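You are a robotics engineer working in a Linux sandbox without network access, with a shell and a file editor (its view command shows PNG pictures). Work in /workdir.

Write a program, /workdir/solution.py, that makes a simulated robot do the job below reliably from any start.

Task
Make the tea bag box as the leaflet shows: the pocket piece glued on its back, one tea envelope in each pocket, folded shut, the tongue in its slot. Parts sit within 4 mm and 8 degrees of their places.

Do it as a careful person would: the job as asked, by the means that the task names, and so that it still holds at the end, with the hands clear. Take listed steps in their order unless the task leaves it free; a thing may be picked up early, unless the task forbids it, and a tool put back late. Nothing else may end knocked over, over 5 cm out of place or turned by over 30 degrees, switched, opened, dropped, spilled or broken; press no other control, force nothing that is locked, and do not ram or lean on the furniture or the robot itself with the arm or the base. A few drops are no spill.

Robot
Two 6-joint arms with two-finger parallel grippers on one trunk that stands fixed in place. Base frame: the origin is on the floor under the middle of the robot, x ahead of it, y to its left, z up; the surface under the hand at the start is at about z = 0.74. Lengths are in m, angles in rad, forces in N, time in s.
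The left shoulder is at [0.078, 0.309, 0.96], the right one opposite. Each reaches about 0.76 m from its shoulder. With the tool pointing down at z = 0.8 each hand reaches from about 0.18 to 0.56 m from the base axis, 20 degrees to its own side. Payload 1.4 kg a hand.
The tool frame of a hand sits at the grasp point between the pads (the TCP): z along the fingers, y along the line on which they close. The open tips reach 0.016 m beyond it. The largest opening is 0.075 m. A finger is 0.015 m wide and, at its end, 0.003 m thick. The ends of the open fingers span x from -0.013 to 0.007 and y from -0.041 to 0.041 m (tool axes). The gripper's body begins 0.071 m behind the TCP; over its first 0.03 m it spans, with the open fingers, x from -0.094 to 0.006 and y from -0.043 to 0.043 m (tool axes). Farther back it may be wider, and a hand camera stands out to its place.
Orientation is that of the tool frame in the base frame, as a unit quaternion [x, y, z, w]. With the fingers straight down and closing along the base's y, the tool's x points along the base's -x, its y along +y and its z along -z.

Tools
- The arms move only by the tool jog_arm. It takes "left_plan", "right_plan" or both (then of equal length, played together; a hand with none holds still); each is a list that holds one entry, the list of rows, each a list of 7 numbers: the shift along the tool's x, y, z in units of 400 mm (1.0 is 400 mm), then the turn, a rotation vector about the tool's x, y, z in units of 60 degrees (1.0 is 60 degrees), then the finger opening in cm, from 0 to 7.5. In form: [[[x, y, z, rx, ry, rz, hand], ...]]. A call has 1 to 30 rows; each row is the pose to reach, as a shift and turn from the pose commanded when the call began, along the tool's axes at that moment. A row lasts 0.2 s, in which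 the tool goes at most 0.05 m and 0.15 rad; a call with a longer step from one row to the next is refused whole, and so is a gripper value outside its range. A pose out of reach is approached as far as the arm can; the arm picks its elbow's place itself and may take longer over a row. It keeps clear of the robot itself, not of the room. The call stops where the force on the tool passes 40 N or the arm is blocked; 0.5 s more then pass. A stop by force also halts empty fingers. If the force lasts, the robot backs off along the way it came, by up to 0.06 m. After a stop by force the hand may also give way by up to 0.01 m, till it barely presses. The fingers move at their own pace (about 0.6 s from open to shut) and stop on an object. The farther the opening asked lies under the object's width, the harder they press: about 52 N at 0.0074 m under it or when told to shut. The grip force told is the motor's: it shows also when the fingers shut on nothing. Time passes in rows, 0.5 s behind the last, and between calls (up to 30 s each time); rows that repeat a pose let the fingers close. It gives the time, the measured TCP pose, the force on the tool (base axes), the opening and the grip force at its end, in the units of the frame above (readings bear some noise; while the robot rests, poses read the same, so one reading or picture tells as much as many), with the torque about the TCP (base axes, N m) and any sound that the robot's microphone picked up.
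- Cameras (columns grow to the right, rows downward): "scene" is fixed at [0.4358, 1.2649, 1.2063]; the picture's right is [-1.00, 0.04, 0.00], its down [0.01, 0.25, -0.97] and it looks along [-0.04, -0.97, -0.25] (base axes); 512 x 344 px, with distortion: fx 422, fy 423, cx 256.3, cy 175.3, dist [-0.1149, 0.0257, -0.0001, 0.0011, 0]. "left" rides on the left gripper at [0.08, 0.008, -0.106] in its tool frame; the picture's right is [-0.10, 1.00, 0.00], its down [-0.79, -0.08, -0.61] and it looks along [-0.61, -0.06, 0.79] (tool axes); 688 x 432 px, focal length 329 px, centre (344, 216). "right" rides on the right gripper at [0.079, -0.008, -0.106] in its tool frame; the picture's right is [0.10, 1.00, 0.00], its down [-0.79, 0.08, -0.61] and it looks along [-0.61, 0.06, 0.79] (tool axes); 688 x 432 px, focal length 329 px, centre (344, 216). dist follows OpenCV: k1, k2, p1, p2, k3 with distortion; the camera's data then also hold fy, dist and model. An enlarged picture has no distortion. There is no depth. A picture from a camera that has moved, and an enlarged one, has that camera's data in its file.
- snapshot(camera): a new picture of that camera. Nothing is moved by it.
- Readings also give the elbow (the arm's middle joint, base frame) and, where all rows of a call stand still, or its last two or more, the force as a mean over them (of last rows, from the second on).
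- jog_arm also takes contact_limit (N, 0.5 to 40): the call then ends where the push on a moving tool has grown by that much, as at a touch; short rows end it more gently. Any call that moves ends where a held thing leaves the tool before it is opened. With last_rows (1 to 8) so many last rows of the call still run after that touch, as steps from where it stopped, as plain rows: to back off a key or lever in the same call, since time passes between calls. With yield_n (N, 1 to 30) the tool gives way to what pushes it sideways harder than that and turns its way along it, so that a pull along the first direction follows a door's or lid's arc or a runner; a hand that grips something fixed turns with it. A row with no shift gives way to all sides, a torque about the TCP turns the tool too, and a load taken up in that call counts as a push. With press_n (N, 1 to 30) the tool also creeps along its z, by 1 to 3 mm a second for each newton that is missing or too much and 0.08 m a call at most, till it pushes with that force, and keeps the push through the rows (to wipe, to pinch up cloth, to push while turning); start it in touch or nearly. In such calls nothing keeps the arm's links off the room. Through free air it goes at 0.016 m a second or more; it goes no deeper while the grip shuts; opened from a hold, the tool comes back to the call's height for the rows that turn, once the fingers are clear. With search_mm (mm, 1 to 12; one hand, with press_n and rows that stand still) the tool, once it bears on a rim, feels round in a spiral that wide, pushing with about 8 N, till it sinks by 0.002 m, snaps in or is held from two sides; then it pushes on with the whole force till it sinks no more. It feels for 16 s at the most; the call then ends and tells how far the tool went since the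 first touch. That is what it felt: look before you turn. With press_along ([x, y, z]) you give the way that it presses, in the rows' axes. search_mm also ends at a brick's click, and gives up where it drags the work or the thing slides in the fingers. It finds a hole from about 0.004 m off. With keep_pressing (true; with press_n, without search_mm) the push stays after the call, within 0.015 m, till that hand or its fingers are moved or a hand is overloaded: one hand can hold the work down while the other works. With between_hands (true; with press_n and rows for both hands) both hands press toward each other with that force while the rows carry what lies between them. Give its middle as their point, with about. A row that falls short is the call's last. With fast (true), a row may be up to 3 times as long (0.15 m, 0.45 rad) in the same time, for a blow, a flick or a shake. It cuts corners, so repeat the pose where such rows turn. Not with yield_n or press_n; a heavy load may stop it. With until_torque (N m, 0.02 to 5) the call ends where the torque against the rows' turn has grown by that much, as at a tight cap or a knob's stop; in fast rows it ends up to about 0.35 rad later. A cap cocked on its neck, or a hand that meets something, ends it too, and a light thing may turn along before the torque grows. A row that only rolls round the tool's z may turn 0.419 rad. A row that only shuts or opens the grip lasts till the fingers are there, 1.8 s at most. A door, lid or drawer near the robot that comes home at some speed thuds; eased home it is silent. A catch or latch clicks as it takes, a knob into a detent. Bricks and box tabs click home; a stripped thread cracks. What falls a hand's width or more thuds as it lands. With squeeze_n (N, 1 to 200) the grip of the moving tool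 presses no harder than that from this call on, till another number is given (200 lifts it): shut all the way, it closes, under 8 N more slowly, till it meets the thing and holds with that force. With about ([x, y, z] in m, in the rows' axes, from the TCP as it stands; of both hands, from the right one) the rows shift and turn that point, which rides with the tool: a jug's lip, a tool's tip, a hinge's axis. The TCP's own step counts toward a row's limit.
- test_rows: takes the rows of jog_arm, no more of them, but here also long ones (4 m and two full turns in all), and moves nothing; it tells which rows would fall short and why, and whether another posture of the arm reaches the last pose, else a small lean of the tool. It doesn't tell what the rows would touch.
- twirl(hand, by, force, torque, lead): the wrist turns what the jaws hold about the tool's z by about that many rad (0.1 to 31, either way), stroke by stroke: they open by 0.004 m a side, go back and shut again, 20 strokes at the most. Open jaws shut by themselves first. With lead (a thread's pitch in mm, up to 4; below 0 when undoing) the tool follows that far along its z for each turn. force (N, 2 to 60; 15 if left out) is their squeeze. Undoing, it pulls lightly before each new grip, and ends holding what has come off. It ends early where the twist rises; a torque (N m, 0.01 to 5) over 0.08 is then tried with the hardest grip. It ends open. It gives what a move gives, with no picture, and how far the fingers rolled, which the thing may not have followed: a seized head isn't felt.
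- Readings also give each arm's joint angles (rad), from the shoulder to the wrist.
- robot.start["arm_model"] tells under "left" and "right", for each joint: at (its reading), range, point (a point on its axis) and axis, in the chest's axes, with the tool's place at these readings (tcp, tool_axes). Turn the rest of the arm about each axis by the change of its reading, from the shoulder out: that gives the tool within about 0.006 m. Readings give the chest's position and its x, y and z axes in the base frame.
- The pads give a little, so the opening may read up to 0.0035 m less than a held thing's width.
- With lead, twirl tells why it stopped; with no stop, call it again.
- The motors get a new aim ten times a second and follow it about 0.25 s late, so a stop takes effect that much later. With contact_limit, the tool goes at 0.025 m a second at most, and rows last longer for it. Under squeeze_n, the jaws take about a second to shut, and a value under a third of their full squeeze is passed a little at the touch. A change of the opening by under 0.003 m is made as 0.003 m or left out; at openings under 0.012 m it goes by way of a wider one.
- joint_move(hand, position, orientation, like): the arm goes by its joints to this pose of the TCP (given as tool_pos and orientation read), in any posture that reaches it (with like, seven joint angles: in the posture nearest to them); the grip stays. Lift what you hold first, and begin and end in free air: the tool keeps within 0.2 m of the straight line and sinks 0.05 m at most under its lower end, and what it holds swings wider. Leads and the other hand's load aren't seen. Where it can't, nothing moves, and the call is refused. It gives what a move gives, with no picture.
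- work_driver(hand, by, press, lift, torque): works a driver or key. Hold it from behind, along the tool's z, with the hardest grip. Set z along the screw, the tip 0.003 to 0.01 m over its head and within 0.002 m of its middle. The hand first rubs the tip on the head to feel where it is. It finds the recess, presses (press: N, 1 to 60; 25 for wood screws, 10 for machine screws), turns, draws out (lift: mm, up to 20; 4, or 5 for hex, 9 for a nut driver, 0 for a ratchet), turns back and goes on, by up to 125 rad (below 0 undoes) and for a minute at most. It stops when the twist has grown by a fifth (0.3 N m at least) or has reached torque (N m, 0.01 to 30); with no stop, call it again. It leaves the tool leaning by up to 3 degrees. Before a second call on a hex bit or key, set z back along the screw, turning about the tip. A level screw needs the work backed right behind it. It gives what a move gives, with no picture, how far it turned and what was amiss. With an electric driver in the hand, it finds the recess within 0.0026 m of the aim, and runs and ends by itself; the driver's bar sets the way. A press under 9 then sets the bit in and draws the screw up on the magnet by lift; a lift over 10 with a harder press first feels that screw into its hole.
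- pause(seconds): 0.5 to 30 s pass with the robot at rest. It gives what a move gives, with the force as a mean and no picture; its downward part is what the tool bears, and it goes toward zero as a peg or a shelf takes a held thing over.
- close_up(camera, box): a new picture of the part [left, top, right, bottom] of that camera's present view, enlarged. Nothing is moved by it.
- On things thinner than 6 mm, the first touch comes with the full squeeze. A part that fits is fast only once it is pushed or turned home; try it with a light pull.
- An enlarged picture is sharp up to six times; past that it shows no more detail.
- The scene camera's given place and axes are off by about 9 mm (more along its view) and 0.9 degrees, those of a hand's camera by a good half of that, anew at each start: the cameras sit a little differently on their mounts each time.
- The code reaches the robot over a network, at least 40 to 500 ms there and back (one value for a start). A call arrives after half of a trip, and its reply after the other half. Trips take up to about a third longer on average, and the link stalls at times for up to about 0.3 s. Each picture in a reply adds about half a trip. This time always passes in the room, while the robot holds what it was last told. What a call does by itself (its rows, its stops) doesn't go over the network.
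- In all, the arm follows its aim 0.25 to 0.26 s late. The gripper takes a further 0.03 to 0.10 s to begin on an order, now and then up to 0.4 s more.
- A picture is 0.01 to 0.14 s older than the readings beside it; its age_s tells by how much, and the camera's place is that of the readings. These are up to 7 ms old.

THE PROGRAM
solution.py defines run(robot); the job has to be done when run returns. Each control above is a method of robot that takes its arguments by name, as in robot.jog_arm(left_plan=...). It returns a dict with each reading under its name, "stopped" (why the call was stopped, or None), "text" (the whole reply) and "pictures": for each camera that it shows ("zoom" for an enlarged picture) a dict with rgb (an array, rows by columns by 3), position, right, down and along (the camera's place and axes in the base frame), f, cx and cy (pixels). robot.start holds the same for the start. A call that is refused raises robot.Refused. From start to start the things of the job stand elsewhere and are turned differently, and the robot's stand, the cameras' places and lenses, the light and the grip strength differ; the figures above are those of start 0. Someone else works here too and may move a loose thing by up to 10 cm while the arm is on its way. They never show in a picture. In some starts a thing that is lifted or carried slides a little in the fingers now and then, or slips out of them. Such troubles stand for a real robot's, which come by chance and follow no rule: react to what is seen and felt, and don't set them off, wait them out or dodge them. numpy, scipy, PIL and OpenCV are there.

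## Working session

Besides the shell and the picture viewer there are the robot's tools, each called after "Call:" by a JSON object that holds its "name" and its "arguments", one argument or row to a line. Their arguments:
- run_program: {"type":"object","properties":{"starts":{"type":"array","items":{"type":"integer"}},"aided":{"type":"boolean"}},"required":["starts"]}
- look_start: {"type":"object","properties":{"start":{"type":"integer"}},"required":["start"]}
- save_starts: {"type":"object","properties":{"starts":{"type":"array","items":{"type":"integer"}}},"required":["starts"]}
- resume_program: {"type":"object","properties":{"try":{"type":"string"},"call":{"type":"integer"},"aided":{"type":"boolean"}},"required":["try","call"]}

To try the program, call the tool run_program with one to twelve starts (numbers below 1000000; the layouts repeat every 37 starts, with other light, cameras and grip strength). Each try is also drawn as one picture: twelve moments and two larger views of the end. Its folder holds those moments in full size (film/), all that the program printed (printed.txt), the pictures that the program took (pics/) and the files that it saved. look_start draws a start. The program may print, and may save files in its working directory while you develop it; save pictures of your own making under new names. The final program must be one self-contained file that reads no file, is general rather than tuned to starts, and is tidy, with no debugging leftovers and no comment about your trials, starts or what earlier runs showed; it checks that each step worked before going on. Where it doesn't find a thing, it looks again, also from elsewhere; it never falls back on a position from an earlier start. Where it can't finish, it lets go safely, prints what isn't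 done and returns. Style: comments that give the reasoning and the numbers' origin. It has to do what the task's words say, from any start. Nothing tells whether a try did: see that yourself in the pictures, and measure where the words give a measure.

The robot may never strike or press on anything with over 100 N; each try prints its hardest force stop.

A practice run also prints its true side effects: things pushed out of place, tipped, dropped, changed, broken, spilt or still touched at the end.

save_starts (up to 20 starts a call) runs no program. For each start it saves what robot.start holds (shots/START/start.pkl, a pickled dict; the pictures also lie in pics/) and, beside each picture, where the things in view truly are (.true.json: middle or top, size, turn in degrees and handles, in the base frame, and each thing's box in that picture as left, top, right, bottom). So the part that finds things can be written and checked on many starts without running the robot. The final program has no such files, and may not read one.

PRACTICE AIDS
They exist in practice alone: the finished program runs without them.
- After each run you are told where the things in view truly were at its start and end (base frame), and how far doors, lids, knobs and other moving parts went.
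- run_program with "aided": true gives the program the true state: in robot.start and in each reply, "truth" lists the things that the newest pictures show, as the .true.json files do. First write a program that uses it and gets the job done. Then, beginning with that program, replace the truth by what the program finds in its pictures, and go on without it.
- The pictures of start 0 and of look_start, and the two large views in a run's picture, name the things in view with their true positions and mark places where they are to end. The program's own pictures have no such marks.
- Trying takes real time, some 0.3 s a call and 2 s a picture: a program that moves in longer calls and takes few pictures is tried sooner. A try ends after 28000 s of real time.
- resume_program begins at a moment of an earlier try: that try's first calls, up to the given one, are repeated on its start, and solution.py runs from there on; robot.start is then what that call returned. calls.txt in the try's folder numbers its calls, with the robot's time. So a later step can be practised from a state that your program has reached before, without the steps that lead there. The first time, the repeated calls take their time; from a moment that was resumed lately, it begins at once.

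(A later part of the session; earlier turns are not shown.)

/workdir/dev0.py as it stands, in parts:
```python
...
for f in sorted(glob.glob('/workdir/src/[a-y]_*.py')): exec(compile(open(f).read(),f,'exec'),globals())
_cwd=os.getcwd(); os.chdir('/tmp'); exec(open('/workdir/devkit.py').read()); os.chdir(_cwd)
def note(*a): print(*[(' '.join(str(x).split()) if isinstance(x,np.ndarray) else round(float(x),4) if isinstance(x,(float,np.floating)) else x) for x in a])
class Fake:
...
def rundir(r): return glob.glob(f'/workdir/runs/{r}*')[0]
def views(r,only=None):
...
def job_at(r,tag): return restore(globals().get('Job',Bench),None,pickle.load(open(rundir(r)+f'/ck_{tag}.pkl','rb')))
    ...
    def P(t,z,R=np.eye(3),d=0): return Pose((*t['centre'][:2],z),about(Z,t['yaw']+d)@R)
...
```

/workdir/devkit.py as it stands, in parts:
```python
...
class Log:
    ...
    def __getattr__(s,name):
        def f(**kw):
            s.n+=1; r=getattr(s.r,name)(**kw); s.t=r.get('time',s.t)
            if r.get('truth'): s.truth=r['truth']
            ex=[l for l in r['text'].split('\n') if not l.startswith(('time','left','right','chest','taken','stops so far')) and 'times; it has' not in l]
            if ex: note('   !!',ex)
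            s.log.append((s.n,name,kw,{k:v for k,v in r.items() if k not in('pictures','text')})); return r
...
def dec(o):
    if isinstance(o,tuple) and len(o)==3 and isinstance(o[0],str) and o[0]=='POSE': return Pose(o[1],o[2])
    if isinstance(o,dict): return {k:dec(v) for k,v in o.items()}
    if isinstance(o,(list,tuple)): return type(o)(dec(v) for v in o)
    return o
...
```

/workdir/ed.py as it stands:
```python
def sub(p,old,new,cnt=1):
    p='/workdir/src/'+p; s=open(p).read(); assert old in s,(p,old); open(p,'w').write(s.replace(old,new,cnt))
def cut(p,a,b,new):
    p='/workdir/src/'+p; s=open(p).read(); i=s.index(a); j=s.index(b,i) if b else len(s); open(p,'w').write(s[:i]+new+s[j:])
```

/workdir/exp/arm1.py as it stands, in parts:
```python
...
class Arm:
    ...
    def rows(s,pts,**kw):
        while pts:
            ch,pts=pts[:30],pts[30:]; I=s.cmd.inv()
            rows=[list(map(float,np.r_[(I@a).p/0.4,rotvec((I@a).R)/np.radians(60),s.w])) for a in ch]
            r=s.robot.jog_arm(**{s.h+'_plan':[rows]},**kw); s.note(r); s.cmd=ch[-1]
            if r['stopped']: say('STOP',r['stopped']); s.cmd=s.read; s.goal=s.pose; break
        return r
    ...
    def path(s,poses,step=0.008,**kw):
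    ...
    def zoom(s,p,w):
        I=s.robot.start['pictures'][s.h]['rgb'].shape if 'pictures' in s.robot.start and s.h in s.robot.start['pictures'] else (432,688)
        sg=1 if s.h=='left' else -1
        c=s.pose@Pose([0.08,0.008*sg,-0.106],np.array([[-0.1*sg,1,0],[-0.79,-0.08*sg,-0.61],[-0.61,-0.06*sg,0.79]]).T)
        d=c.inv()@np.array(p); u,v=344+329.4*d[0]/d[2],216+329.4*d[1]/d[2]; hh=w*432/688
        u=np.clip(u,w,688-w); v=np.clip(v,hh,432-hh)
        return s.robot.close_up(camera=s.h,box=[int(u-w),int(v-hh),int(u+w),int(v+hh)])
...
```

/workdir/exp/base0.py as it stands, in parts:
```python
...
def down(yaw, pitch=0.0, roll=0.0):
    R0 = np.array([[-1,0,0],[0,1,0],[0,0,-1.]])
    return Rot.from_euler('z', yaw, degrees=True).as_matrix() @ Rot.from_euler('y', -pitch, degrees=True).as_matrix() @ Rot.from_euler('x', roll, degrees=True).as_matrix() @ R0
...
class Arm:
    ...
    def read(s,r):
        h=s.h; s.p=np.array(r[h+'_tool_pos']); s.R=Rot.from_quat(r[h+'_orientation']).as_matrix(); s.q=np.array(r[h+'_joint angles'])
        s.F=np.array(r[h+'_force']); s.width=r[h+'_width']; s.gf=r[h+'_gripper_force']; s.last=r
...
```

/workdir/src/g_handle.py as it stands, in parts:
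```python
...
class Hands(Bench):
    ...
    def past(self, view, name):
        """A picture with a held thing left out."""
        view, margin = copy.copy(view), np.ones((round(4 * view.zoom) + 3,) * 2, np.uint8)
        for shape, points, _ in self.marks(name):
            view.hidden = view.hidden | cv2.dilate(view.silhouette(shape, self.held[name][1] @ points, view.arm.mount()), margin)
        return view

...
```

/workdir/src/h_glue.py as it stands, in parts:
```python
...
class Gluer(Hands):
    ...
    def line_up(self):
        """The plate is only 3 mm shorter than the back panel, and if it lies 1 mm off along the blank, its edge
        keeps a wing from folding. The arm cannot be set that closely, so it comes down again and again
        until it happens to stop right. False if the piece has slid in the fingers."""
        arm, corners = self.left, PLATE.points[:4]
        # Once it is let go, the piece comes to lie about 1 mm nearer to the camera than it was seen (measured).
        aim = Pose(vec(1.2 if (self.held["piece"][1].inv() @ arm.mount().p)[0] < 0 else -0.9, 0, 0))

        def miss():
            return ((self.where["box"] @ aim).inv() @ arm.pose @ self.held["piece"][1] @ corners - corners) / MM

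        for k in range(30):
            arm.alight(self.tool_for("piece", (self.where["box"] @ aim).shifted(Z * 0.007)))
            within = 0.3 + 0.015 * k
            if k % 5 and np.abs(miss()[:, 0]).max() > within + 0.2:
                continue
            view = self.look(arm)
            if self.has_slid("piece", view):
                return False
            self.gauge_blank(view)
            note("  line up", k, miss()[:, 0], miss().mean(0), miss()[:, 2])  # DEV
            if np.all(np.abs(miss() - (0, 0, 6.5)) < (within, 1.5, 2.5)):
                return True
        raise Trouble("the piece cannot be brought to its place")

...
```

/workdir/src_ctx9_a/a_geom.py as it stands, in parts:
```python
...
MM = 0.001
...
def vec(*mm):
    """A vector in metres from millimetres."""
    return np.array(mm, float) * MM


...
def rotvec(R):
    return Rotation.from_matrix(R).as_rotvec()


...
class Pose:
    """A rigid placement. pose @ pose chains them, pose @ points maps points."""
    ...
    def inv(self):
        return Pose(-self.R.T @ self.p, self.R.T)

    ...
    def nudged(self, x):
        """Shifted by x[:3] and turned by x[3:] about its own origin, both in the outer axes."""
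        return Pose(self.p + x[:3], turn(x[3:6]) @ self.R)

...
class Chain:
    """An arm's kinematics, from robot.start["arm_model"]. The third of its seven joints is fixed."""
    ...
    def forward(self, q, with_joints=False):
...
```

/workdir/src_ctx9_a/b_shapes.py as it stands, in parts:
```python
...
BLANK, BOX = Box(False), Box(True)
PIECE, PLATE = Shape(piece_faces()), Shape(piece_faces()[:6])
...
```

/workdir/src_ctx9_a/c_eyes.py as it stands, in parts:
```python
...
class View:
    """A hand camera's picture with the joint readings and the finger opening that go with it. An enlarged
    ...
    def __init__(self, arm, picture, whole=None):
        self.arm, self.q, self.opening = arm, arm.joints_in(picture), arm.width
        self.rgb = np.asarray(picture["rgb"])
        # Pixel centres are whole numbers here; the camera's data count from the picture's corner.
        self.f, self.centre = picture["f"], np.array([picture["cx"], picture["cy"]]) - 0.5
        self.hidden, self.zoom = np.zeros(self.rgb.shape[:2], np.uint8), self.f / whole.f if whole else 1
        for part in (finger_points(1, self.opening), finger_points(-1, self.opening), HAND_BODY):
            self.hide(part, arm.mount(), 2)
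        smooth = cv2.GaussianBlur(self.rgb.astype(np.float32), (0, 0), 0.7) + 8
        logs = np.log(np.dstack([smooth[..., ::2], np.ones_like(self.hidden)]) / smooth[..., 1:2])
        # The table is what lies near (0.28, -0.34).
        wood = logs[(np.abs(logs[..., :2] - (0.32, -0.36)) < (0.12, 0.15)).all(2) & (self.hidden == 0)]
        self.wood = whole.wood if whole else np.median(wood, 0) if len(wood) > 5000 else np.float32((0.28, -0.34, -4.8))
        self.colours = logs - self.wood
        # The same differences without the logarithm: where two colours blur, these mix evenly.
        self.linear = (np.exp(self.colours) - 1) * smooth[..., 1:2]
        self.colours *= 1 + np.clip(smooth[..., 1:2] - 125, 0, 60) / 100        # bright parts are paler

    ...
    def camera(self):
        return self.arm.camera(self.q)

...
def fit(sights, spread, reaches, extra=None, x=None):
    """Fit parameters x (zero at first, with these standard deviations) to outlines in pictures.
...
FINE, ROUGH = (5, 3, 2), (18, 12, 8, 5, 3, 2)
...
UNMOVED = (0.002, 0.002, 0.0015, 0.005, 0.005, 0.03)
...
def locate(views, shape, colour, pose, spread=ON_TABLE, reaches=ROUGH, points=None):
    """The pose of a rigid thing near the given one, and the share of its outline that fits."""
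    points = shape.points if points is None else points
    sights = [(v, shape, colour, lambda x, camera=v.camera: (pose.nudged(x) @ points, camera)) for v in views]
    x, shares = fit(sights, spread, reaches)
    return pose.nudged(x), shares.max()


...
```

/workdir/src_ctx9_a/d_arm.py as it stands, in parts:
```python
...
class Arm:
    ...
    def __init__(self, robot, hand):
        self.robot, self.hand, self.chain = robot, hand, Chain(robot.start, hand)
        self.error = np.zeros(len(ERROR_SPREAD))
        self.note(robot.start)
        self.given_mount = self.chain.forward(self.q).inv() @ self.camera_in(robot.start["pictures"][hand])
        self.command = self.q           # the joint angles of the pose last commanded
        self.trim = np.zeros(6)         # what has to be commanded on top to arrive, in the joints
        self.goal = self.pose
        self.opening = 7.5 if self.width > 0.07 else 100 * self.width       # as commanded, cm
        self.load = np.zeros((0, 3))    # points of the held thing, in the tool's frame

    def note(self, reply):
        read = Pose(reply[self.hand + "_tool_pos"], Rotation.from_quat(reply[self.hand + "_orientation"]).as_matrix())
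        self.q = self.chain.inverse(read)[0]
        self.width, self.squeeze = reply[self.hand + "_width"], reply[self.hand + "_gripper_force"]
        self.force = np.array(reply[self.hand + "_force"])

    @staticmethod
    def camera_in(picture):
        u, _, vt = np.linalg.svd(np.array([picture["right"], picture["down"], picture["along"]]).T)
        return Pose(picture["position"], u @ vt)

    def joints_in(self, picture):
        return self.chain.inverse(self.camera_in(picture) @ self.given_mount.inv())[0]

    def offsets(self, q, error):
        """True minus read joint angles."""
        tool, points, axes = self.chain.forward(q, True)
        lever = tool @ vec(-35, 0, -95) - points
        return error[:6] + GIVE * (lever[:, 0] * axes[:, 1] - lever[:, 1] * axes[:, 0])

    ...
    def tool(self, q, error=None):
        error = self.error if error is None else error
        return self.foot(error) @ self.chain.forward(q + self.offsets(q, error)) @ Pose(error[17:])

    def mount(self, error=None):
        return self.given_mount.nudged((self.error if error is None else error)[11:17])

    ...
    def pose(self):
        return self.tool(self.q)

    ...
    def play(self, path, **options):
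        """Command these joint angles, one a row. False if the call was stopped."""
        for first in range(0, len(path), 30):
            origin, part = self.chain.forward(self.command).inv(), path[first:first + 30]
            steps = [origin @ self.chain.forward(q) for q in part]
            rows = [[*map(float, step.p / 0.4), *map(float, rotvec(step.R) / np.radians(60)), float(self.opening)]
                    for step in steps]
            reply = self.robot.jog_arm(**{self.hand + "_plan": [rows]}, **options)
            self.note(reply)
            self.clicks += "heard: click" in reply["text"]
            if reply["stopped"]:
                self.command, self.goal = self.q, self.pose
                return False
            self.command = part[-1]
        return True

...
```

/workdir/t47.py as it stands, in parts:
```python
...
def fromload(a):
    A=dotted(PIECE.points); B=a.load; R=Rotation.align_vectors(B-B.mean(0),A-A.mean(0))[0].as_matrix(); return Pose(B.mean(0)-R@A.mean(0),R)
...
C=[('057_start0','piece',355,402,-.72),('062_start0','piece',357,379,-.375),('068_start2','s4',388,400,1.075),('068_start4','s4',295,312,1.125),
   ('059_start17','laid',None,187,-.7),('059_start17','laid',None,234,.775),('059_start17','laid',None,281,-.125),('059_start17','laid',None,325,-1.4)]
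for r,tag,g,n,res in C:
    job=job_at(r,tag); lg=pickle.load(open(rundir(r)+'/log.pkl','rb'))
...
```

```bash
cd /workdir && cat > t48.py <<'E'
exec(open('t47.py').read().split('for r,tag,g')[0])
for r,tag,g,n,res in C[:4]:
    job=job_at(r,tag)
    V=views(r,{g,g+1,n-1,n}); view,zoom=V[g],V[g+1]; h=fromload(zoom.arm); camera=view.arm.mount()
    x,sh=fit([(v,shape,'card',lambda x,shape=shape:(h.nudged(x)@shape.points,camera)) for v,shape in((view,PIECE),(zoom,PLATE))],[.002]*3+[.02]*3,ROUGH[1:]); held=h.nudged(x)
    job.held['piece']=('left',held); vs=[job.past(V[k],'piece') for k in (n-1,n)]; a=V[n-1].arm
    print(r,sh,x[:3]/MM,'tool diff',a.tool(V[n-1].q).inv()@a.pose, 'zoomq',np.degrees(V[n].q-V[n-1].q), V[n].camera.inv()@V[n-1].camera)
    b=job.where['box']; print('  ck',b.inv()@a.pose@held)
    b=locate(vs[:1],BLANK,'card',b,UNMOVED)[0]
    for _ in range(5):
        b,share=locate(vs,BLANK,'card',b,[0.003]*3+[0.015]*3,ROUGH[1:]); print('    ',b.inv()@a.tool(V[n-1].q)@held,share)
    d=rundir(r); print(open(V[n].file[:-4]+'.json').read().replace('\n','').replace(' ',''))
E
python3 t48.py | cut -c1-330
```

```text
057_start0 [0.93 0.81] [-0.04 -0.01  0.37] tool diff ([-0.2 -0.3 -0.2] mm, [0. 0. 0.] deg) zoomq [-0.    0.   -0.01  0.01 -0.    0.  ] ([ 0. -0.  0.] mm, [-0.  0.  0.] deg)
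  ck ([0.1 0.1 5.6] mm, [-0.  -0.3 -0.1] deg)
     ([-0.3 -0.1  6.8] mm, [-0.  -0.3 -0. ] deg) 0.9968847352024922
     ([-0.3 -0.1  6.8] mm, [-0.  -0.3 -0. ] deg) 0.9968847352024922
     ([-0.3 -0.1  6.8] mm, [-0.  -0.3 -0. ] deg) 0.9968847352024922
     ([-0.3 -0.1  6.8] mm, [-0.  -0.3 -0. ] deg) 0.9968847352024922
     ([-0.3 -0.1  6.8] mm, [-0.  -0.3 -0. ] deg) 0.9968847352024922
{"position":[0.3571,0.0715,0.8631],"right":[0.4909,0.8712,0.0044],"down":[0.5709,-0.3255,0.7538],"along":[0.6582,-0.3676,-0.6571],"f":1897.2,"cx":225.9,"cy":-293.8,"age_s":0.118}
062_start0 [0.93 0.8 ] [0.08 0.02 0.19] tool diff ([-0.2 -0.5 -0.2] mm, [-0. -0.  0.] deg) zoomq [-0.    0.01 -0.01  0.01 -0.    0.  ] ([ 0. -0.  0.] mm, [-0. -0.  0.] deg)
  ck ([ 0.9 -1.2  6.4] mm, [-0.  -0.1  0. ] deg)
     ([ 0.7 -0.7  7.6] mm, [-0.  0.  0.] deg) 1.0
     ([ 0.7 -0.7  7.6] mm, [-0.  0.  0.] deg) 1.0
     ([ 0.7 -0.7  7.6] mm, [-0.  0.  0.] deg) 1.0
     ([ 0.7 -0.7  7.6] mm, [-0.  0.  0.] deg) 1.0
     ([ 0.7 -0.7  7.6] mm, [-0.  0.  0.] deg) 1.0
{"position":[0.3579,0.0713,0.8644],"right":[0.4918,0.8707,-0.0035],"down":[0.575,-0.3218,0.7522],"along":[0.6538,-0.3719,-0.6589],"f":1897.2,"cx":220.2,"cy":-288.0,"age_s":0.135}
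068_start2 [0.9  0.72] [0.26 0.02 0.27] tool diff ([0.5 1.7 0.3] mm, [-0.   0.2 -0.1] deg) zoomq [ 0.  0. -0.  0. -0.  0.] ([ 0.  0. -0.] mm, [-0. -0.  0.] deg)
  ck ([1.  0.2 7.1] mm, [ 0.  -0.2 -0.1] deg)
     ([ 1.5 -1.4  7.4] mm, [-1.  -0.2 -0.2] deg) 1.0
     ([ 1.5 -1.4  7.4] mm, [-1.  -0.2 -0.2] deg) 1.0
     ([ 1.5 -1.4  7.4] mm, [-1.  -0.2 -0.2] deg) 1.0
     ([ 1.5 -1.4  7.4] mm, [-1.  -0.2 -0.2] deg) 1.0
     ([ 1.5 -1.4  7.4] mm, [-1.  -0.2 -0.2] deg) 1.0
{"position":[0.4172,0.0747,0.8652],"right":[0.6367,-0.7669,-0.08],"down":[-0.4771,-0.4733,0.7406],"along":[-0.6058,-0.4334,-0.6672],"f":1888.4,"cx":246.5,"cy":-234.1,"age_s":0.023}
068_start4 [0.93 0.58] [-0.07 -0.    0.17] tool diff ([ 0.3  0.7 -0.7] mm, [ 0.1  0.  -0.1] deg) zoomq [ 0.    0.   -0.01  0.01  0.   -0.  ] ([ 0.  0. -0.] mm, [-0. -0. -0.] deg)
  ck ([ 1.4 -0.   6.8] mm, [-0.4 -0.1 -0.1] deg)
     ([ 1.8 -0.7  6.9] mm, [-0.   0.  -0.2] deg) 1.0
     ([ 1.8 -0.7  6.9] mm, [-0.   0.  -0.2] deg) 1.0
     ([ 1.8 -0.7  6.9] mm, [-0.   0.  -0.2] deg) 1.0
     ([ 1.8 -0.7  6.9] mm, [-0.   0.  -0.2] deg) 1.0
     ([ 1.8 -0.7  6.9] mm, [-0.   0.  -0.2] deg) 1.0
{"position":[0.3565,0.0834,0.8593],"right":[-0.472,0.881,0.0319],"down":[0.5807,0.2835,0.7631],"along":[0.6634,0.3787,-0.6454],"f":1842.4,"cx":279.7,"cy":-284.6,"age_s":0.021}
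```

```bash
cd /workdir && cat > t49.py <<'E'
exec(open('dev0.py').read())
for r in sys.argv[1:]:
  d=rundir(r); lg=pickle.load(open(d+'/log.pkl','rb'))
  files=sorted((f for f in glob.glob(d+'/pics/*.json') if f.endswith(('left.json','right.json')) and '/000_' not in f),key=lambda f:int(os.path.basename(f).split('_')[0]))
  J=[json.load(open(f)) for f in files]; poss=np.array([j['position'] for j in J])
  for hand in('left','right'):
    ch=Chain(lg['model'],hand); rows=[]
    for v in lg['views']:
        if v['zoom'] or v['hand']!=hand: continue
        a=dec(v['arm']); j=J[int(np.argmin(np.linalg.norm(poss-v['pos'],axis=1)))]
        T=ch.forward(a['q']); M=T.inv()@Arm.camera_in(j); rows.append((v['n'],T,M,a['given_mount']))
    D=np.array([(M.p-g.p)/MM for n,T,M,g in rows]); Rr=np.array([np.degrees(rotvec(M.R@g.R.T)) for n,T,M,g in rows])
    A=np.concatenate([np.c_[T.R.T,np.eye(3)] for n,T,M,g in rows]); s=np.linalg.lstsq(A,D.ravel(),rcond=None)[0]
    print(r,hand,len(rows),'mean',D.mean(0),'std',D.std(0),'rot',Rr.mean(0),Rr.std(0),'world-fit',s,'res',(D.ravel()-A@s).std().round(2))
    if len(sys.argv)==2:
        for (n,T,M,g),dd,rr in list(zip(rows,D,Rr))[::4]: print('   ',n,dd,rr,T)
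E
python3 t49.py 068_start2 | cut -c1-200 | head -24;  python3 t49.py 068_start1 068_start3 068_start4 | cut -c1-220
```

```text
068_start2 left 59 mean [-0.12 -0.19  0.04] std [0.52 0.52 0.21] rot [0.03 0.01 0.11] [0.07 0.06 0.05] world-fit [-0.13  0.92  0.35 -0.38 -0.75  0.37] res 0.16
    5 [-0.3  -0.01 -0.04] [-0.09 -0.    0.12] ([280.8 168.8 980.7] mm, [ -0.7 180.    0.4] deg)
    70 [0.09 0.32 0.01] [0.13 0.11 0.1 ] ([317.   88.3 889.8] mm, [ -56.8 -158.    25.4] deg)
    85 [ 0.28 -0.48 -0.05] [0.06 0.03 0.12] ([274.4  57.8 925.4] mm, [ 59.1 166.4 -21.7] deg)
    98 [ 0.43 -0.11 -0.2 ] [0.08 0.02 0.11] ([271.   42.7 851.9] mm, [ 58.3 147.8 -22.3] deg)
    111 [-0.14  0.06  0.17] [-0.05 -0.    0.1 ] ([436.8 262.  942.9] mm, [  5.8 175.    2.3] deg)
    152 [ 0.7  -1.11  0.73] [ 0.06 -0.09  0.21] ([291.6 193.8 839.4] mm, [-115.1  -95.   -38.4] deg)
    180 [-0.05 -0.01 -0.11] [-0.03 -0.03  0.09] ([471.5 259.3 885.6] mm, [  4.1 154.8   0.5] deg)
    239 [-0.17  0.16 -0.01] [ 0.06 -0.05  0.12] ([477.  261.  879.4] mm, [  4.6 144.8  -1.1] deg)
    292 [-0.49  0.08  0.11] [0.01 0.06 0.1 ] ([452.4 261.6 870.9] mm, [  5.4 154.6  -0. ] deg)
    337 [-0.25  0.07  0.02] [-0.01  0.04  0.09] ([475.3 260.  884.9] mm, [  4.9 153.7  -0.8] deg)
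    378 [-1.46 -0.6   0.3 ] [-0.11 -0.07  0.11] ([285.9 195.2 795.5] mm, [-109.8  130.    18.5] deg)
    406 [ 0.61 -1.21  0.49] [ 0.07 -0.06  0.16] ([395.1  51.7 822.1] mm, [-135.4  -89.9  -25.2] deg)
    437 [ 0.34 -1.19  0.07] [0.16 0.02 0.12] ([335.3  50.7 838.2] mm, [-140.6 -103.4   -5.6] deg)
    635 [0.22 0.01 0.01] [0.05 0.08 0.1 ] ([ 247.3  268.3 1003.4] mm, [ -55.1 -162.    -5.2] deg)
    692 [-0.3   0.06 -0.  ] [-0.05  0.07  0.14] ([ 333.   277.9 1000.7] mm, [ -3.8 174.9   3.7] deg)
068_start2 right 55 mean [ 0.62  0.57 -0.23] std [0.72 0.57 0.29] rot [-0.08 -0.15  0.06] [0.07 0.08 0.05] world-fit [ 0.27 -1.1   0.24  0.36  0.94  0.32] res 0.16
    8 [ 0.09  0.2  -0.16] [-0.04  0.03  0.  ] ([ 328.1 -221.1  953.8] mm, [  0.2 179.5   0.5] deg)
    25 [1.34 1.2  0.43] [-0.13 -0.18 -0.01] ([212.9  -0.5 945.6] mm, [-151.2   75.2  -40.7] deg)
    40 [ 1.24  0.82 -0.33] [-0.14 -0.25  0.14] ([ 317.6 -163.   888.6] mm, [-113.4   96.5   28.8] deg)
    56 [-0.74  0.79 -0.29] [ 0.07 -0.06  0.13] ([ 240.9 -113.   938.5] mm, [ -80.2 -151.   -31.1] deg)
    127 [-0.91  0.53 -0.16] [0.03 0.01 0.03] ([ 359.2 -144.1 1002. ] mm, [ 62.9 163.4   1.1] deg)
    465 [-0.41  0.78 -0.45] [ 0.   -0.09  0.07] ([432.8 -34.  808.6] mm, [ -89.8 -129.1  -18.1] deg)
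    499 [ 1.18  0.98 -0.5 ] [-0.1  -0.26  0.06] ([423.6 -47.6 784.4] mm, [-127.6   89.1   45.6] deg)
068_start1 left 76 mean [-0.77 -0.21 -0.22] std [0.59 0.49 0.29] rot [-0.06  0.03 -0.02] [0.06 0.06 0.05] world-fit [-0.75 -0.65  0.49 -1.07  0.32  0.29] res 0.17
068_start1 right 56 mean [ 0.19 -0.54  0.37] std [0.43 0.66 0.28] rot [-0.04 -0.06  0.01] [0.05 0.07 0.05] world-fit [ 0.73  0.65  0.03  0.71 -0.47  0.13] res 0.17
068_start3 left 32 mean [0.17 0.39 0.06] std [0.33 0.35 0.33] rot [ 0.04 -0.04  0.11] [0.05 0.05 0.05] world-fit [-0.17 -0.98  0.38  0.21  1.25  0.43] res 0.17
068_start3 right 26 mean [ 0.02 -0.02  0.18] std [0.43 0.38 0.29] rot [ 0.09 -0.03 -0.04] [0.05 0.05 0.06] world-fit [-0.    1.05  0.27  0.29 -0.91  0.28] res 0.2
068_start4 left 47 mean [ 0.19 -0.69  0.43] std [0.62 0.43 0.29] rot [-0.04 -0.06  0.11] [0.05 0.05 0.04] world-fit [ 0.05  1.07  0.47  0.28 -1.5   0.82] res 0.17
068_start4 right 70 mean [ 0.61  0.77 -0.54] std [0.71 0.54 0.32] rot [-0.06  0.04 -0.04] [0.05 0.05 0.04] world-fit [ 0.21 -1.22  0.17  0.07  1.1   0.05] res 0.16
```

```bash
cd /workdir && cp -r src src_ctx10_a
python3 - <<'E'
exec(open('ed.py').read())
sub('c_eyes.py','arm, arm.joints_in(picture), arm.width','arm, arm.q, arm.width')
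cut('d_arm.py','    @staticmethod\n    def camera_in','    def offsets','')
sub('d_arm.py','''        self.given_mount = self.chain.forward(self.q).inv() @ self.camera_in(robot.start["pictures"][hand])
''','''        picture = robot.start["pictures"][hand]
        axes = Rotation.from_matrix(np.transpose([picture["right"], picture["down"], picture["along"]])).as_matrix()
        self.given_mount = self.chain.forward(self.q).inv() @ Pose(picture["position"], axes)
''')
sub('d_arm.py','''            if reply["stopped"]:
''','''            if reply["stopped"] or "out of reach" in reply["text"]:
''')
sub('d_arm.py','False if the call was stopped."""\n        for first','False if the call was stopped or fell short."""\n        for first')
sub('h_glue.py','''        # Once it is let go, the piece comes to lie about 1 mm nearer to the camera than it was seen (measured).
        aim = Pose(vec(1.2 if (self.held["piece"][1].inv() @ arm.mount().p)[0] < 0 else -0.9, 0, 0))''','''        # Once it is let go, the piece comes to lie 0.7 mm nearer to the camera than it was seen (measured).
        aim = Pose(vec(-0.7 * np.sign((self.held["piece"][1].inv() @ arm.mount().p)[0]), 0, 0))''')
s=open('devkit.py').read()
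s=s.replace("and 'times; it has' not in l]","and 'times; it has' not in l or 'out of reach' in l]"); open('devkit.py','w').write(s)
E
cat > t48.py <<'E'
exec(open('t47.py').read().split('for r,tag,g')[0])
for r,tag,g,n,res in C[:4]+[('068_start1','s4',292,313,-.375)]:
    job=job_at(r,tag)
    V=views(r,{g,g+1,n-1,n}); view,zoom=V[g],V[g+1]; h=fromload(zoom.arm); camera=view.arm.mount()
    x,sh=fit([(v,shape,'card',lambda x,shape=shape:(h.nudged(x)@shape.points,camera)) for v,shape in((view,PIECE),(zoom,PLATE))],[.002]*3+[.02]*3,ROUGH[1:]); held=h.nudged(x)
    job.held['piece']=('left',held); vs=[job.past(V[k],'piece') for k in (n-1,n)]; a=V[n-1].arm
    b=job.where['box']
    b=locate(vs[:1],BLANK,'card',b,UNMOVED)[0]
    b,share=locate(vs,BLANK,'card',b,[0.003]*3+[0.015]*3,ROUGH[1:]); P=b.inv()@a.pose@held; print(r,P,share,'shift %.2f'%(res-P.p[0]/MM))
E
python3 t48.py; sed -n 1,74p src/a_geom.py | grep -n 'def \|class \|import' | tr '\n' ';'
```

```text
057_start0 ([-0.3 -0.1  6.8] mm, [-0.  -0.3 -0. ] deg) 0.9968847352024922 shift -0.40
062_start0 ([ 0.7 -0.7  7.5] mm, [-0.  0.  0.] deg) 1.0 shift -1.05
068_start2 ([ 1.5 -1.4  7.4] mm, [-1.  -0.2 -0.2] deg) 1.0 shift -0.46
068_start4 ([ 1.8 -0.7  6.9] mm, [-0.   0.  -0.2] deg) 1.0 shift -0.69
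068_start1 ([-1.8  0.2  7.9] mm, [-0.1 -0.2  0.3] deg) 0.9663865546218487 shift 1.40
1:import copy;2:import time;4:import cv2;5:import numpy as np;6:from scipy.ndimage import gaussian_filter1d, map_coordinates;7:from scipy.optimize import least_squares;8:from scipy.spatial.transform import Rotation;14:def vec(*mm):;19:def unit(v):;23:def turn(v):;28:def about(axis, degrees):;32:def rotvec(R):;36:def wrap(degrees):;40:def heading(v):;44:class Pose:;47:    def __init__(self, p=(0, 0, 0), R=None):;51:    def __matmul__(self, other):;56:    def inv(self):;59:    def shifted(self, d):;62:    def nudged(self, x):;66:    def minus(self, other):;70:    def yaw(self):;73:    def __repr__(self):;
```

```bash
cd /workdir && wc -l src/*.py && cat build.py m1.py ed.py && cat src/l_job.py
```

```text
   137 src/a_geom.py
   122 src/b_shapes.py
   280 src/c_eyes.py
   201 src/d_arm.py
    98 src/e_room.py
   301 src/f_survey.py
   212 src/g_handle.py
   239 src/h_glue.py
    96 src/i_box.py
    88 src/j_fill.py
   276 src/k_fold.py
    69 src/l_job.py
  2119 total
# build.py main.py [run tag]: dev build -> solution.py ; build.py final -> the deliverable
import sys,glob,re,base64,zlib,pickle
src=''.join(open(f).read() for f in sorted(glob.glob('/workdir/src/[a-y]_*.py')))
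if sys.argv[1]=='final':
    out=''.join(l for l in (src+open('/workdir/src/z_run.py').read()).splitlines(True) if not l.rstrip().endswith('# DEV'))
else:
    c=''
    if len(sys.argv)>2:
        d=glob.glob(f'/workdir/runs/{sys.argv[2]}*')[0]; raw=open(f'{d}/ck_{sys.argv[3]}.pkl','rb').read(); c=base64.b64encode(zlib.compress(raw)).decode(); print('resume',d.split('/')[-1],'call',pickle.loads(raw)['n'])
    out=src+open('/workdir/devkit.py').read()+f'CHECKPOINT={c!r}\n'+open(sys.argv[1]).read()
compile(out,'solution.py','exec'); open('/workdir/solution.py','w').write(out)
def main(job):
    job.work()
def sub(p,old,new,cnt=1):
    p='/workdir/src/'+p; s=open(p).read(); assert old in s,(p,old); open(p,'w').write(s.replace(old,new,cnt))
def cut(p,a,b,new):
    p='/workdir/src/'+p; s=open(p).read(); i=s.index(a); j=s.index(b,i) if b else len(s); open(p,'w').write(s[:i]+new+s[j:])


# ------------------------------------------------------------------------------------------------
# The job. Each step starts from what is known of the things, so after some trouble the hands back off,
# the things are looked for anew, and the step is simply taken again.
# ------------------------------------------------------------------------------------------------
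class Job(Folder):
    def steps(self):
        """What each step does, the things that it needs, and the step."""
        return [("find the things", [], self.survey),
                ("lay the pocket piece ready", ["box", "piece"], self.lay_piece),
                ("spread the glue", ["box", "bottle"], self.glue),
                ("set the pocket piece on the back", ["box", "piece"], self.place_piece),
                *((f"put the {name} envelope in", ["box", name], lambda name=name: self.fill(name)) for name in ORDER),
                ("slide the envelopes home", ["box"], self.seat_envelopes),
                ("fold the box shut", ["box"], self.shut)]

    def back_off(self):
        """Forget what has slipped out, and take both hands up and away from what they were at."""
        for arm in self.arms.values():
            arm.rest()
            for name in [name for name, (hand, _) in self.held.items() if hand == arm.hand]:
                if arm.width < HANDLING[name][2] - 0.006:
                    del self.held[name]
                    arm.load = np.zeros((0, 3))
            if not len(arm.load) and arm.width > 0.002 and arm.squeeze > 1.5:
                arm.fingers(7.5)
            arm.goal, arm.trim = arm.pose, np.zeros(6)
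            ways = [arm.goal.shifted(Z * 0.04), arm.goal @ back(0.04)]
            for away in ways if len(arm.load) else ways[::-1]:
                if arm.goal.p[2] < 0.9 and arm.room(away) > 0:
                    arm.go(away, step=0.008)
                    break

    def recover(self, names):
        self.back_off()
        if "box" in self.held:
            arm, pose = self.arms[self.held["box"][0]], self.arms[self.held["box"][0]].pose @ self.held["box"][1]
            places = sorted(self.places(), key=lambda p: np.linalg.norm(p.minus(pose) * (1, 1, 1, 0, 0, 0.1)))
            pose = first_good(places, lambda p: self.room.ease(arm, [self.tool_for("box", p)], ("table",)), "set the box down")
            self.carry_box(pose)
            self.set_down(pose)
        free = [arm for arm in self.arms.values() if not len(arm.load)]
        for arm in free:
            self.park(arm)
        self.find([name for name in names if name not in self.held], free)

    def work(self, first=0):
        steps = self.steps()
        for k, (what, needs, step) in list(enumerate(steps))[first:]:
            for attempt in range(5):
                try:
                    if attempt:
                        self.recover(needs)
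                    step()
                    note("DONE", what, tr("box", "piece", "envelope", "glue")); ck(self, f"s{k + 1}")  # DEV
                    if k == 3: topview(self)  # DEV
                    break
                except (Trouble, self.robot.Refused) as trouble:
                    note("TROUBLE", what, trouble, tr(*HING, "piece", "envelope", "glue"), traceback.format_exc().split("\n")[-6:-2])  # DEV
                    print(f"Trying to {what}: {trouble}.")
                    if k == 8: return  # DEV
            else:
                print("Not done: " + "; ".join(what for what, _, _ in steps[k:]) + ".")
                return
        print("The box is made.")


DEBUG = False  # DEV
```

```bash
cd /workdir && cat src/h_glue.py
```

```text
# ------------------------------------------------------------------------------------------------
# Steps 1 and 2 of the leaflet: the pocket piece is glued on the back panel.
# ------------------------------------------------------------------------------------------------
# Across the pleats from above, with the camera at either end.
TOP_GRIPS = [Pose(vec(12, 0, 22), pointing(yaw, pitch)) for pitch in (0, 15, -15, 28) for yaw in (0, 180)]
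# The same for placing the piece: leaning so, the camera sees the blank's far end between the fingers.
PLACING_GRIPS = [Pose(vec(11, 0, 23), pointing(yaw, pitch)) for pitch in (12, 19) for yaw in (0, 180)]
BEADS = (-18, 18)       # v of the two beads of glue; they run from u = -25 to 25, well inside the piece's plate


def upright_grip(pitch):
    """Across the standing piece's pleats. Its plate is wider than the open hand, so the fingers'
    slanting edge (47 degrees off their line) has to pass it, by 6 mm."""
    u = max(0.7 * pitch - 29.5, -19.5)
    return grip_at(HEEL, vec(u, 0, max(11, 6 + (u + 44.5) * np.tan(np.radians(47 - pitch)))), 180, pitch - 90)


class Gluer(Hands):
    def placing_grips(self, blank):
        """The grips with which the left hand can set the piece on the blank, if that has this pose."""
        return [g for g in PLACING_GRIPS if self.room.ease(
            self.left, [(blank @ g).shifted(Z * h) for h in (0.005, 0.04)] + [blank @ g @ back(0.04)], ("box", "table"), 0.075) > 0.7]

    def fetch_blank(self):
        """If the blank is out of the left hand's easy reach, the shut fingertips drag it nearer."""
        footprint = dotted(BLANK.points)

        def tips(pose, u, arm):
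            point = pose @ vec(u, 0, 0)
            return grip_at(HEEL, point, heading(point - arm.chain.base), 20)

        for _ in range(4):
            blank = self.where["box"]
            if self.placing_grips(blank):
                return
            shifts = sorted((vec(x, y, 0) for x in range(-160, 161, 20) for y in range(-160, 161, 20)), key=np.linalg.norm)
            options = [(blank.shifted(d), u, arm) for d in shifts
                       if self.clear_of(blank.shifted(d) @ footprint, ("box",)) > 0.005 and self.placing_grips(blank.shifted(d * 0.75))
                       for u in (65, -66, 115) for arm in self.arms.values()]          # clear of any glue
            goal, u, arm = first_good(options, lambda o: self.room.ease(
                o[2], [tips(p, *o[1:]).shifted(Z * h) for p in (blank, o[0]) for h in (0, 0.05)], ("box", "table"), 0.0), "fetch the blank")
            self.park(self.room.other(arm))
            arm.opening = 0
            self.room.travel(arm, tips(blank, u, arm).shifted(Z * 0.05))
            if self.sight(self.look(arm), "box") < 0.01:
                arm.creep(tips(blank, u, arm).shifted(Z * 0.004), step=0.015)
                arm.press(5, 0.012)
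                for share in np.linspace(0, 1, int(np.linalg.norm(goal.p - blank.p) / 0.01) + 2)[1:]:
                    arm.go(tips(blank.shifted((goal.p - blank.p) * share), u, arm).shifted(Z * (arm.goal @ HEEL - blank.p)[2]))
                    arm.press(5, 0.004)
                arm.go(arm.goal.shifted(Z * 0.05))
                self.put("box", goal)
                self.sight(self.close_look(arm, "box"), "box")
            self.park(arm)
        raise Trouble("the blank cannot be brought within reach")

    def lay_piece(self):
        """The piece stands on its end: it is laid on its back, so that it can be taken from above."""
        self.fetch_blank()
        self.lay_ready("piece", (0.32, 0.2), self.left, self.placing_grips(self.where["box"]),
                       [upright_grip(pitch) for pitch in (45, 40, 35, 30, 25, 20, 16, 12, 8)], TOP_GRIPS)

    def take_bottle(self):
        arm, bottle = self.left, self.where["bottle"]
        ahead = heading(bottle.p - arm.chain.base) - bottle.yaw
        grip = self.approach(arm, "bottle", [Pose(vec(0, 0, 82), pointing(ahead + yaw, pitch))
                                             for yaw in (0, -20, 20, -40) for pitch in (30, 38, 22, 45)], 0.04)
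        arm.creep(self.where["bottle"] @ grip, step=0.015)
        arm.settle(0.001)
        # The bottle is round: its frame is turned so that -x faces the camera.
        self.where["bottle"] = Pose(self.where["bottle"].p, about(Z, heading(arm.pose.R[:, 1]) - 90))
        self.put("hole", self.where["bottle"])
        self.close_on(arm, "bottle")
        arm.creep(arm.goal.shifted(Z * 0.05), step=0.012)
        self.look_past("bottle", "hole")

    def dry_beads(self):
        """The beads of which less than half shows white."""
        view = self.close_look(self.left, "box")
        self.sight(view, "box")
        white = cv2.dilate(view.mask("white"), np.ones((5, 5), np.uint8))
        shares = [sample(white, view.pixels(self.where["box"] @ np.array([vec(u, v, 1) for u in range(-22, 23, 2)])), 0).mean() for v in BEADS]
        note("  dots", np.array(shares))  # DEV
        return [v for v, share in zip(BEADS, shares) if share < 0.5]

    def glue(self):
        beads = BEADS
        for _ in range(3):
            if "bottle" not in self.held:
                self.take_bottle()
            self.draw_beads(beads)
            self.return_bottle()
            beads = self.dry_beads()
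            if not beads:
                return
        if len(beads) == len(BEADS):
            raise Trouble("no glue shows on the blank")

    def draw_beads(self, beads):
        """The glue flows where the nozzle is within 4 mm of the card, so the card is felt for first."""
        arm, lift = self.left, 0.0

        def nozzle(u, v, w):
            return self.tool_for("bottle", Pose(self.where["box"] @ vec(u, v, w) + Z * lift, about(Z, ahead)))

        ahead = heading(self.where["box"].p - arm.chain.base)
        for v in beads:
            for _ in range(4):
                self.room.travel(arm, nozzle(-25, v, 40))
                if self.look_past("bottle", "box") < 0.01:
                    break
            arm.creep(nozzle(-25, v, 6), step=0.015)
            if not arm.press(2, 0.015):
                raise Trouble("the nozzle has not met the card")
            lift += (arm.pose.p - nozzle(-25, v, -0.4).p)[2]
            note("  lift", lift / MM)  # DEV
            arm.creep(nozzle(-25, v, 3), step=0.003)
            arm.creep(nozzle(25, v, 2.5), step=0.008)
            arm.go(nozzle(25, v, 15))

    def return_bottle(self):
        """The cap has 1.3 mm of play in the hole; where it bears on the rim, places round about are tried."""
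        arm = self.left
        ahead = heading(self.where["hole"].p - arm.chain.base)

        def over(offset):
            return self.tool_for("bottle", Pose(self.where["hole"].p + offset, about(Z, ahead)))

        for _ in range(5):
            self.room.travel(arm, over(Z * 0.045))
            arm.settle()
            if self.look_past("bottle", "hole") < 0.002:
                break
        for offset in [np.zeros(3)] + [about(Z, a) @ vec(r, 0, 0) for r in (2, 4) for a in range(0, 360, 45)]:
            arm.creep(over(offset + Z * 0.012), step=0.008)
            arm.settle()
            arm.press(3, 0.02)
            note("  home", offset / MM, (arm.pose.p - over(0).p) / MM, arm.force)  # DEV
            if (arm.pose.p - over(0).p)[2] < 0.004:
                break
        else:
            raise Trouble("the bottle does not go into its holder")
        home = self.where["hole"]
        self.put("hole", None)
        self.let_go("bottle", home)
        self.sight(self.look(arm), "bottle")

    def hover(self, name, other, place, stages):
        """Bring a held thing down over its place, place(), by stages (height, tolerance). At each it is
        moved until a picture shows it that near."""
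        arm, points = self.arms[self.held[name][0]], self.whole(name)
        self.room.travel(arm, self.tool_for(name, place().shifted(Z * stages[0][0])))
        for height, within in stages:
            for k in range(6):
                arm.creep(self.tool_for(name, place().shifted(Z * height)), step=0.015)
                arm.settle(within / 3)
                self.look_past(name, other)
                miss = arm.pose @ self.held[name][1] @ points - place().shifted(Z * height) @ points
                note("  hover", height, np.linalg.norm(miss[:, :2], axis=1).mean() / MM, miss.mean(0) / MM)  # DEV
                if np.linalg.norm(miss[:, :2], axis=1).mean() < within * (1 + k / 4):
                    break
            else:
                raise Trouble(f"the {name} cannot be brought to its place")

    def gauge_piece(self):
        """Measure the held piece closely, by the end of its plate that shows against the bare table."""
        arm, view = self.left, self.look(self.left)
        self.check_held("piece", view)
        held, camera = self.held["piece"][1], arm.mount()
        end = 44.5 * np.sign((held.inv() @ camera.p)[0])
        zoom = self.enlarge(view, held @ np.array([vec(end, -39, 0), vec(end, 39, 0), vec(end / 3, 0, 0)]), camera)
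        x, shares = fit([(v, shape, "card", lambda x, shape=shape: (held.nudged(x) @ shape.points, camera))
                         for v, shape in ((view, PIECE), (zoom, PLATE))], [0.002] * 3 + [0.02] * 3, ROUGH[1:])
        note("  gauge", shares, x[:3] / MM, np.degrees(x[3:]))  # DEV
        if shares.min() < 0.3:
            raise Trouble("the piece is not to be made out in the hand")
        self.held["piece"], self.pictured["piece"] = (arm.hand, held.nudged(x)), view

    def gauge_blank(self, view):
        """The same for the blank under the piece. Its creases do not show, so its far end is measured."""
        box = self.where["box"]
        far = (TONGUE_END, -95) if (box.inv() @ view.camera.p)[0] > 0 else (140, FRONT_END)
        zoom = self.enlarge(view, box @ np.array([vec(u, v, 0) for u in far for v in (-40, 40)]))
        views = [self.past(v, "piece") for v in (view, zoom)]
        box = locate(views[:1], BLANK, "card", box, UNMOVED)[0]
        box, share = locate(views, BLANK, "card", box, [0.003] * 3 + [0.015] * 3, ROUGH[1:])
        note("  blank", share, box.minus(self.where["box"])[:3] @ box.R / MM)  # DEV
        if share < 0.6:
            raise Trouble("the blank is not to be made out")
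        self.put("box", box)

    def line_up(self):
        """The plate is only 3 mm shorter than the back panel, and if it lies 1 mm off along the blank, its edge
        keeps a wing from folding. The arm cannot be set that closely, so it comes down again and again
        until it happens to stop right. False if the piece has slid in the fingers."""
        arm, corners = self.left, PLATE.points[:4]
        # Once it is let go, the piece comes to lie 0.7 mm nearer to the camera than it was seen (measured).
        aim = Pose(vec(-0.7 * np.sign((self.held["piece"][1].inv() @ arm.mount().p)[0]), 0, 0))

        def miss():
            return ((self.where["box"] @ aim).inv() @ arm.pose @ self.held["piece"][1] @ corners - corners) / MM

        for k in range(30):
            arm.alight(self.tool_for("piece", (self.where["box"] @ aim).shifted(Z * 0.007)))
            within = 0.3 + 0.015 * k
            if k % 5 and np.abs(miss()[:, 0]).max() > within + 0.2:
                continue
            view = self.look(arm)
            if self.has_slid("piece", view):
                return False
            self.gauge_blank(view)
            note("  line up", k, miss()[:, 0], miss().mean(0), miss()[:, 2])  # DEV
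            if np.all(np.abs(miss() - (0, 0, 6.5)) < (within, 1.5, 2.5)):
                return True
        raise Trouble("the piece cannot be brought to its place")

    def place_piece(self):
        arm = self.left
        self.lay_piece()
        self.take(arm, "piece", self.placing_grips(self.where["box"]))
        aside = first_good([arm.goal.shifted(Z * h) for h in (0.06, 0.04, 0.02)],       # above its own shadow
                           lambda p: self.room.ease(arm, [p]), "raise the piece")
        arm.go(aside, step=0.01)
        for _ in range(5):
            self.gauge_piece()
            gauged = self.pictured["piece"]
            self.hover("piece", "box", lambda: self.where["box"], ((0.02, 0.004),))
            if self.pictured["piece"] is gauged and self.line_up():
                break
            self.room.travel(arm, aside)
        else:
            raise Trouble("the piece keeps sliding in the fingers")
        # The glue takes hold within seconds of the first touch, however the piece stands then: so the
        # piece is not pushed into it but let go from these few mm, and falls flat.
        self.let_go("piece", None, 0.04)
        self.glued = True
        self.put("box", self.stance("box", self.where["box"])[1])
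```

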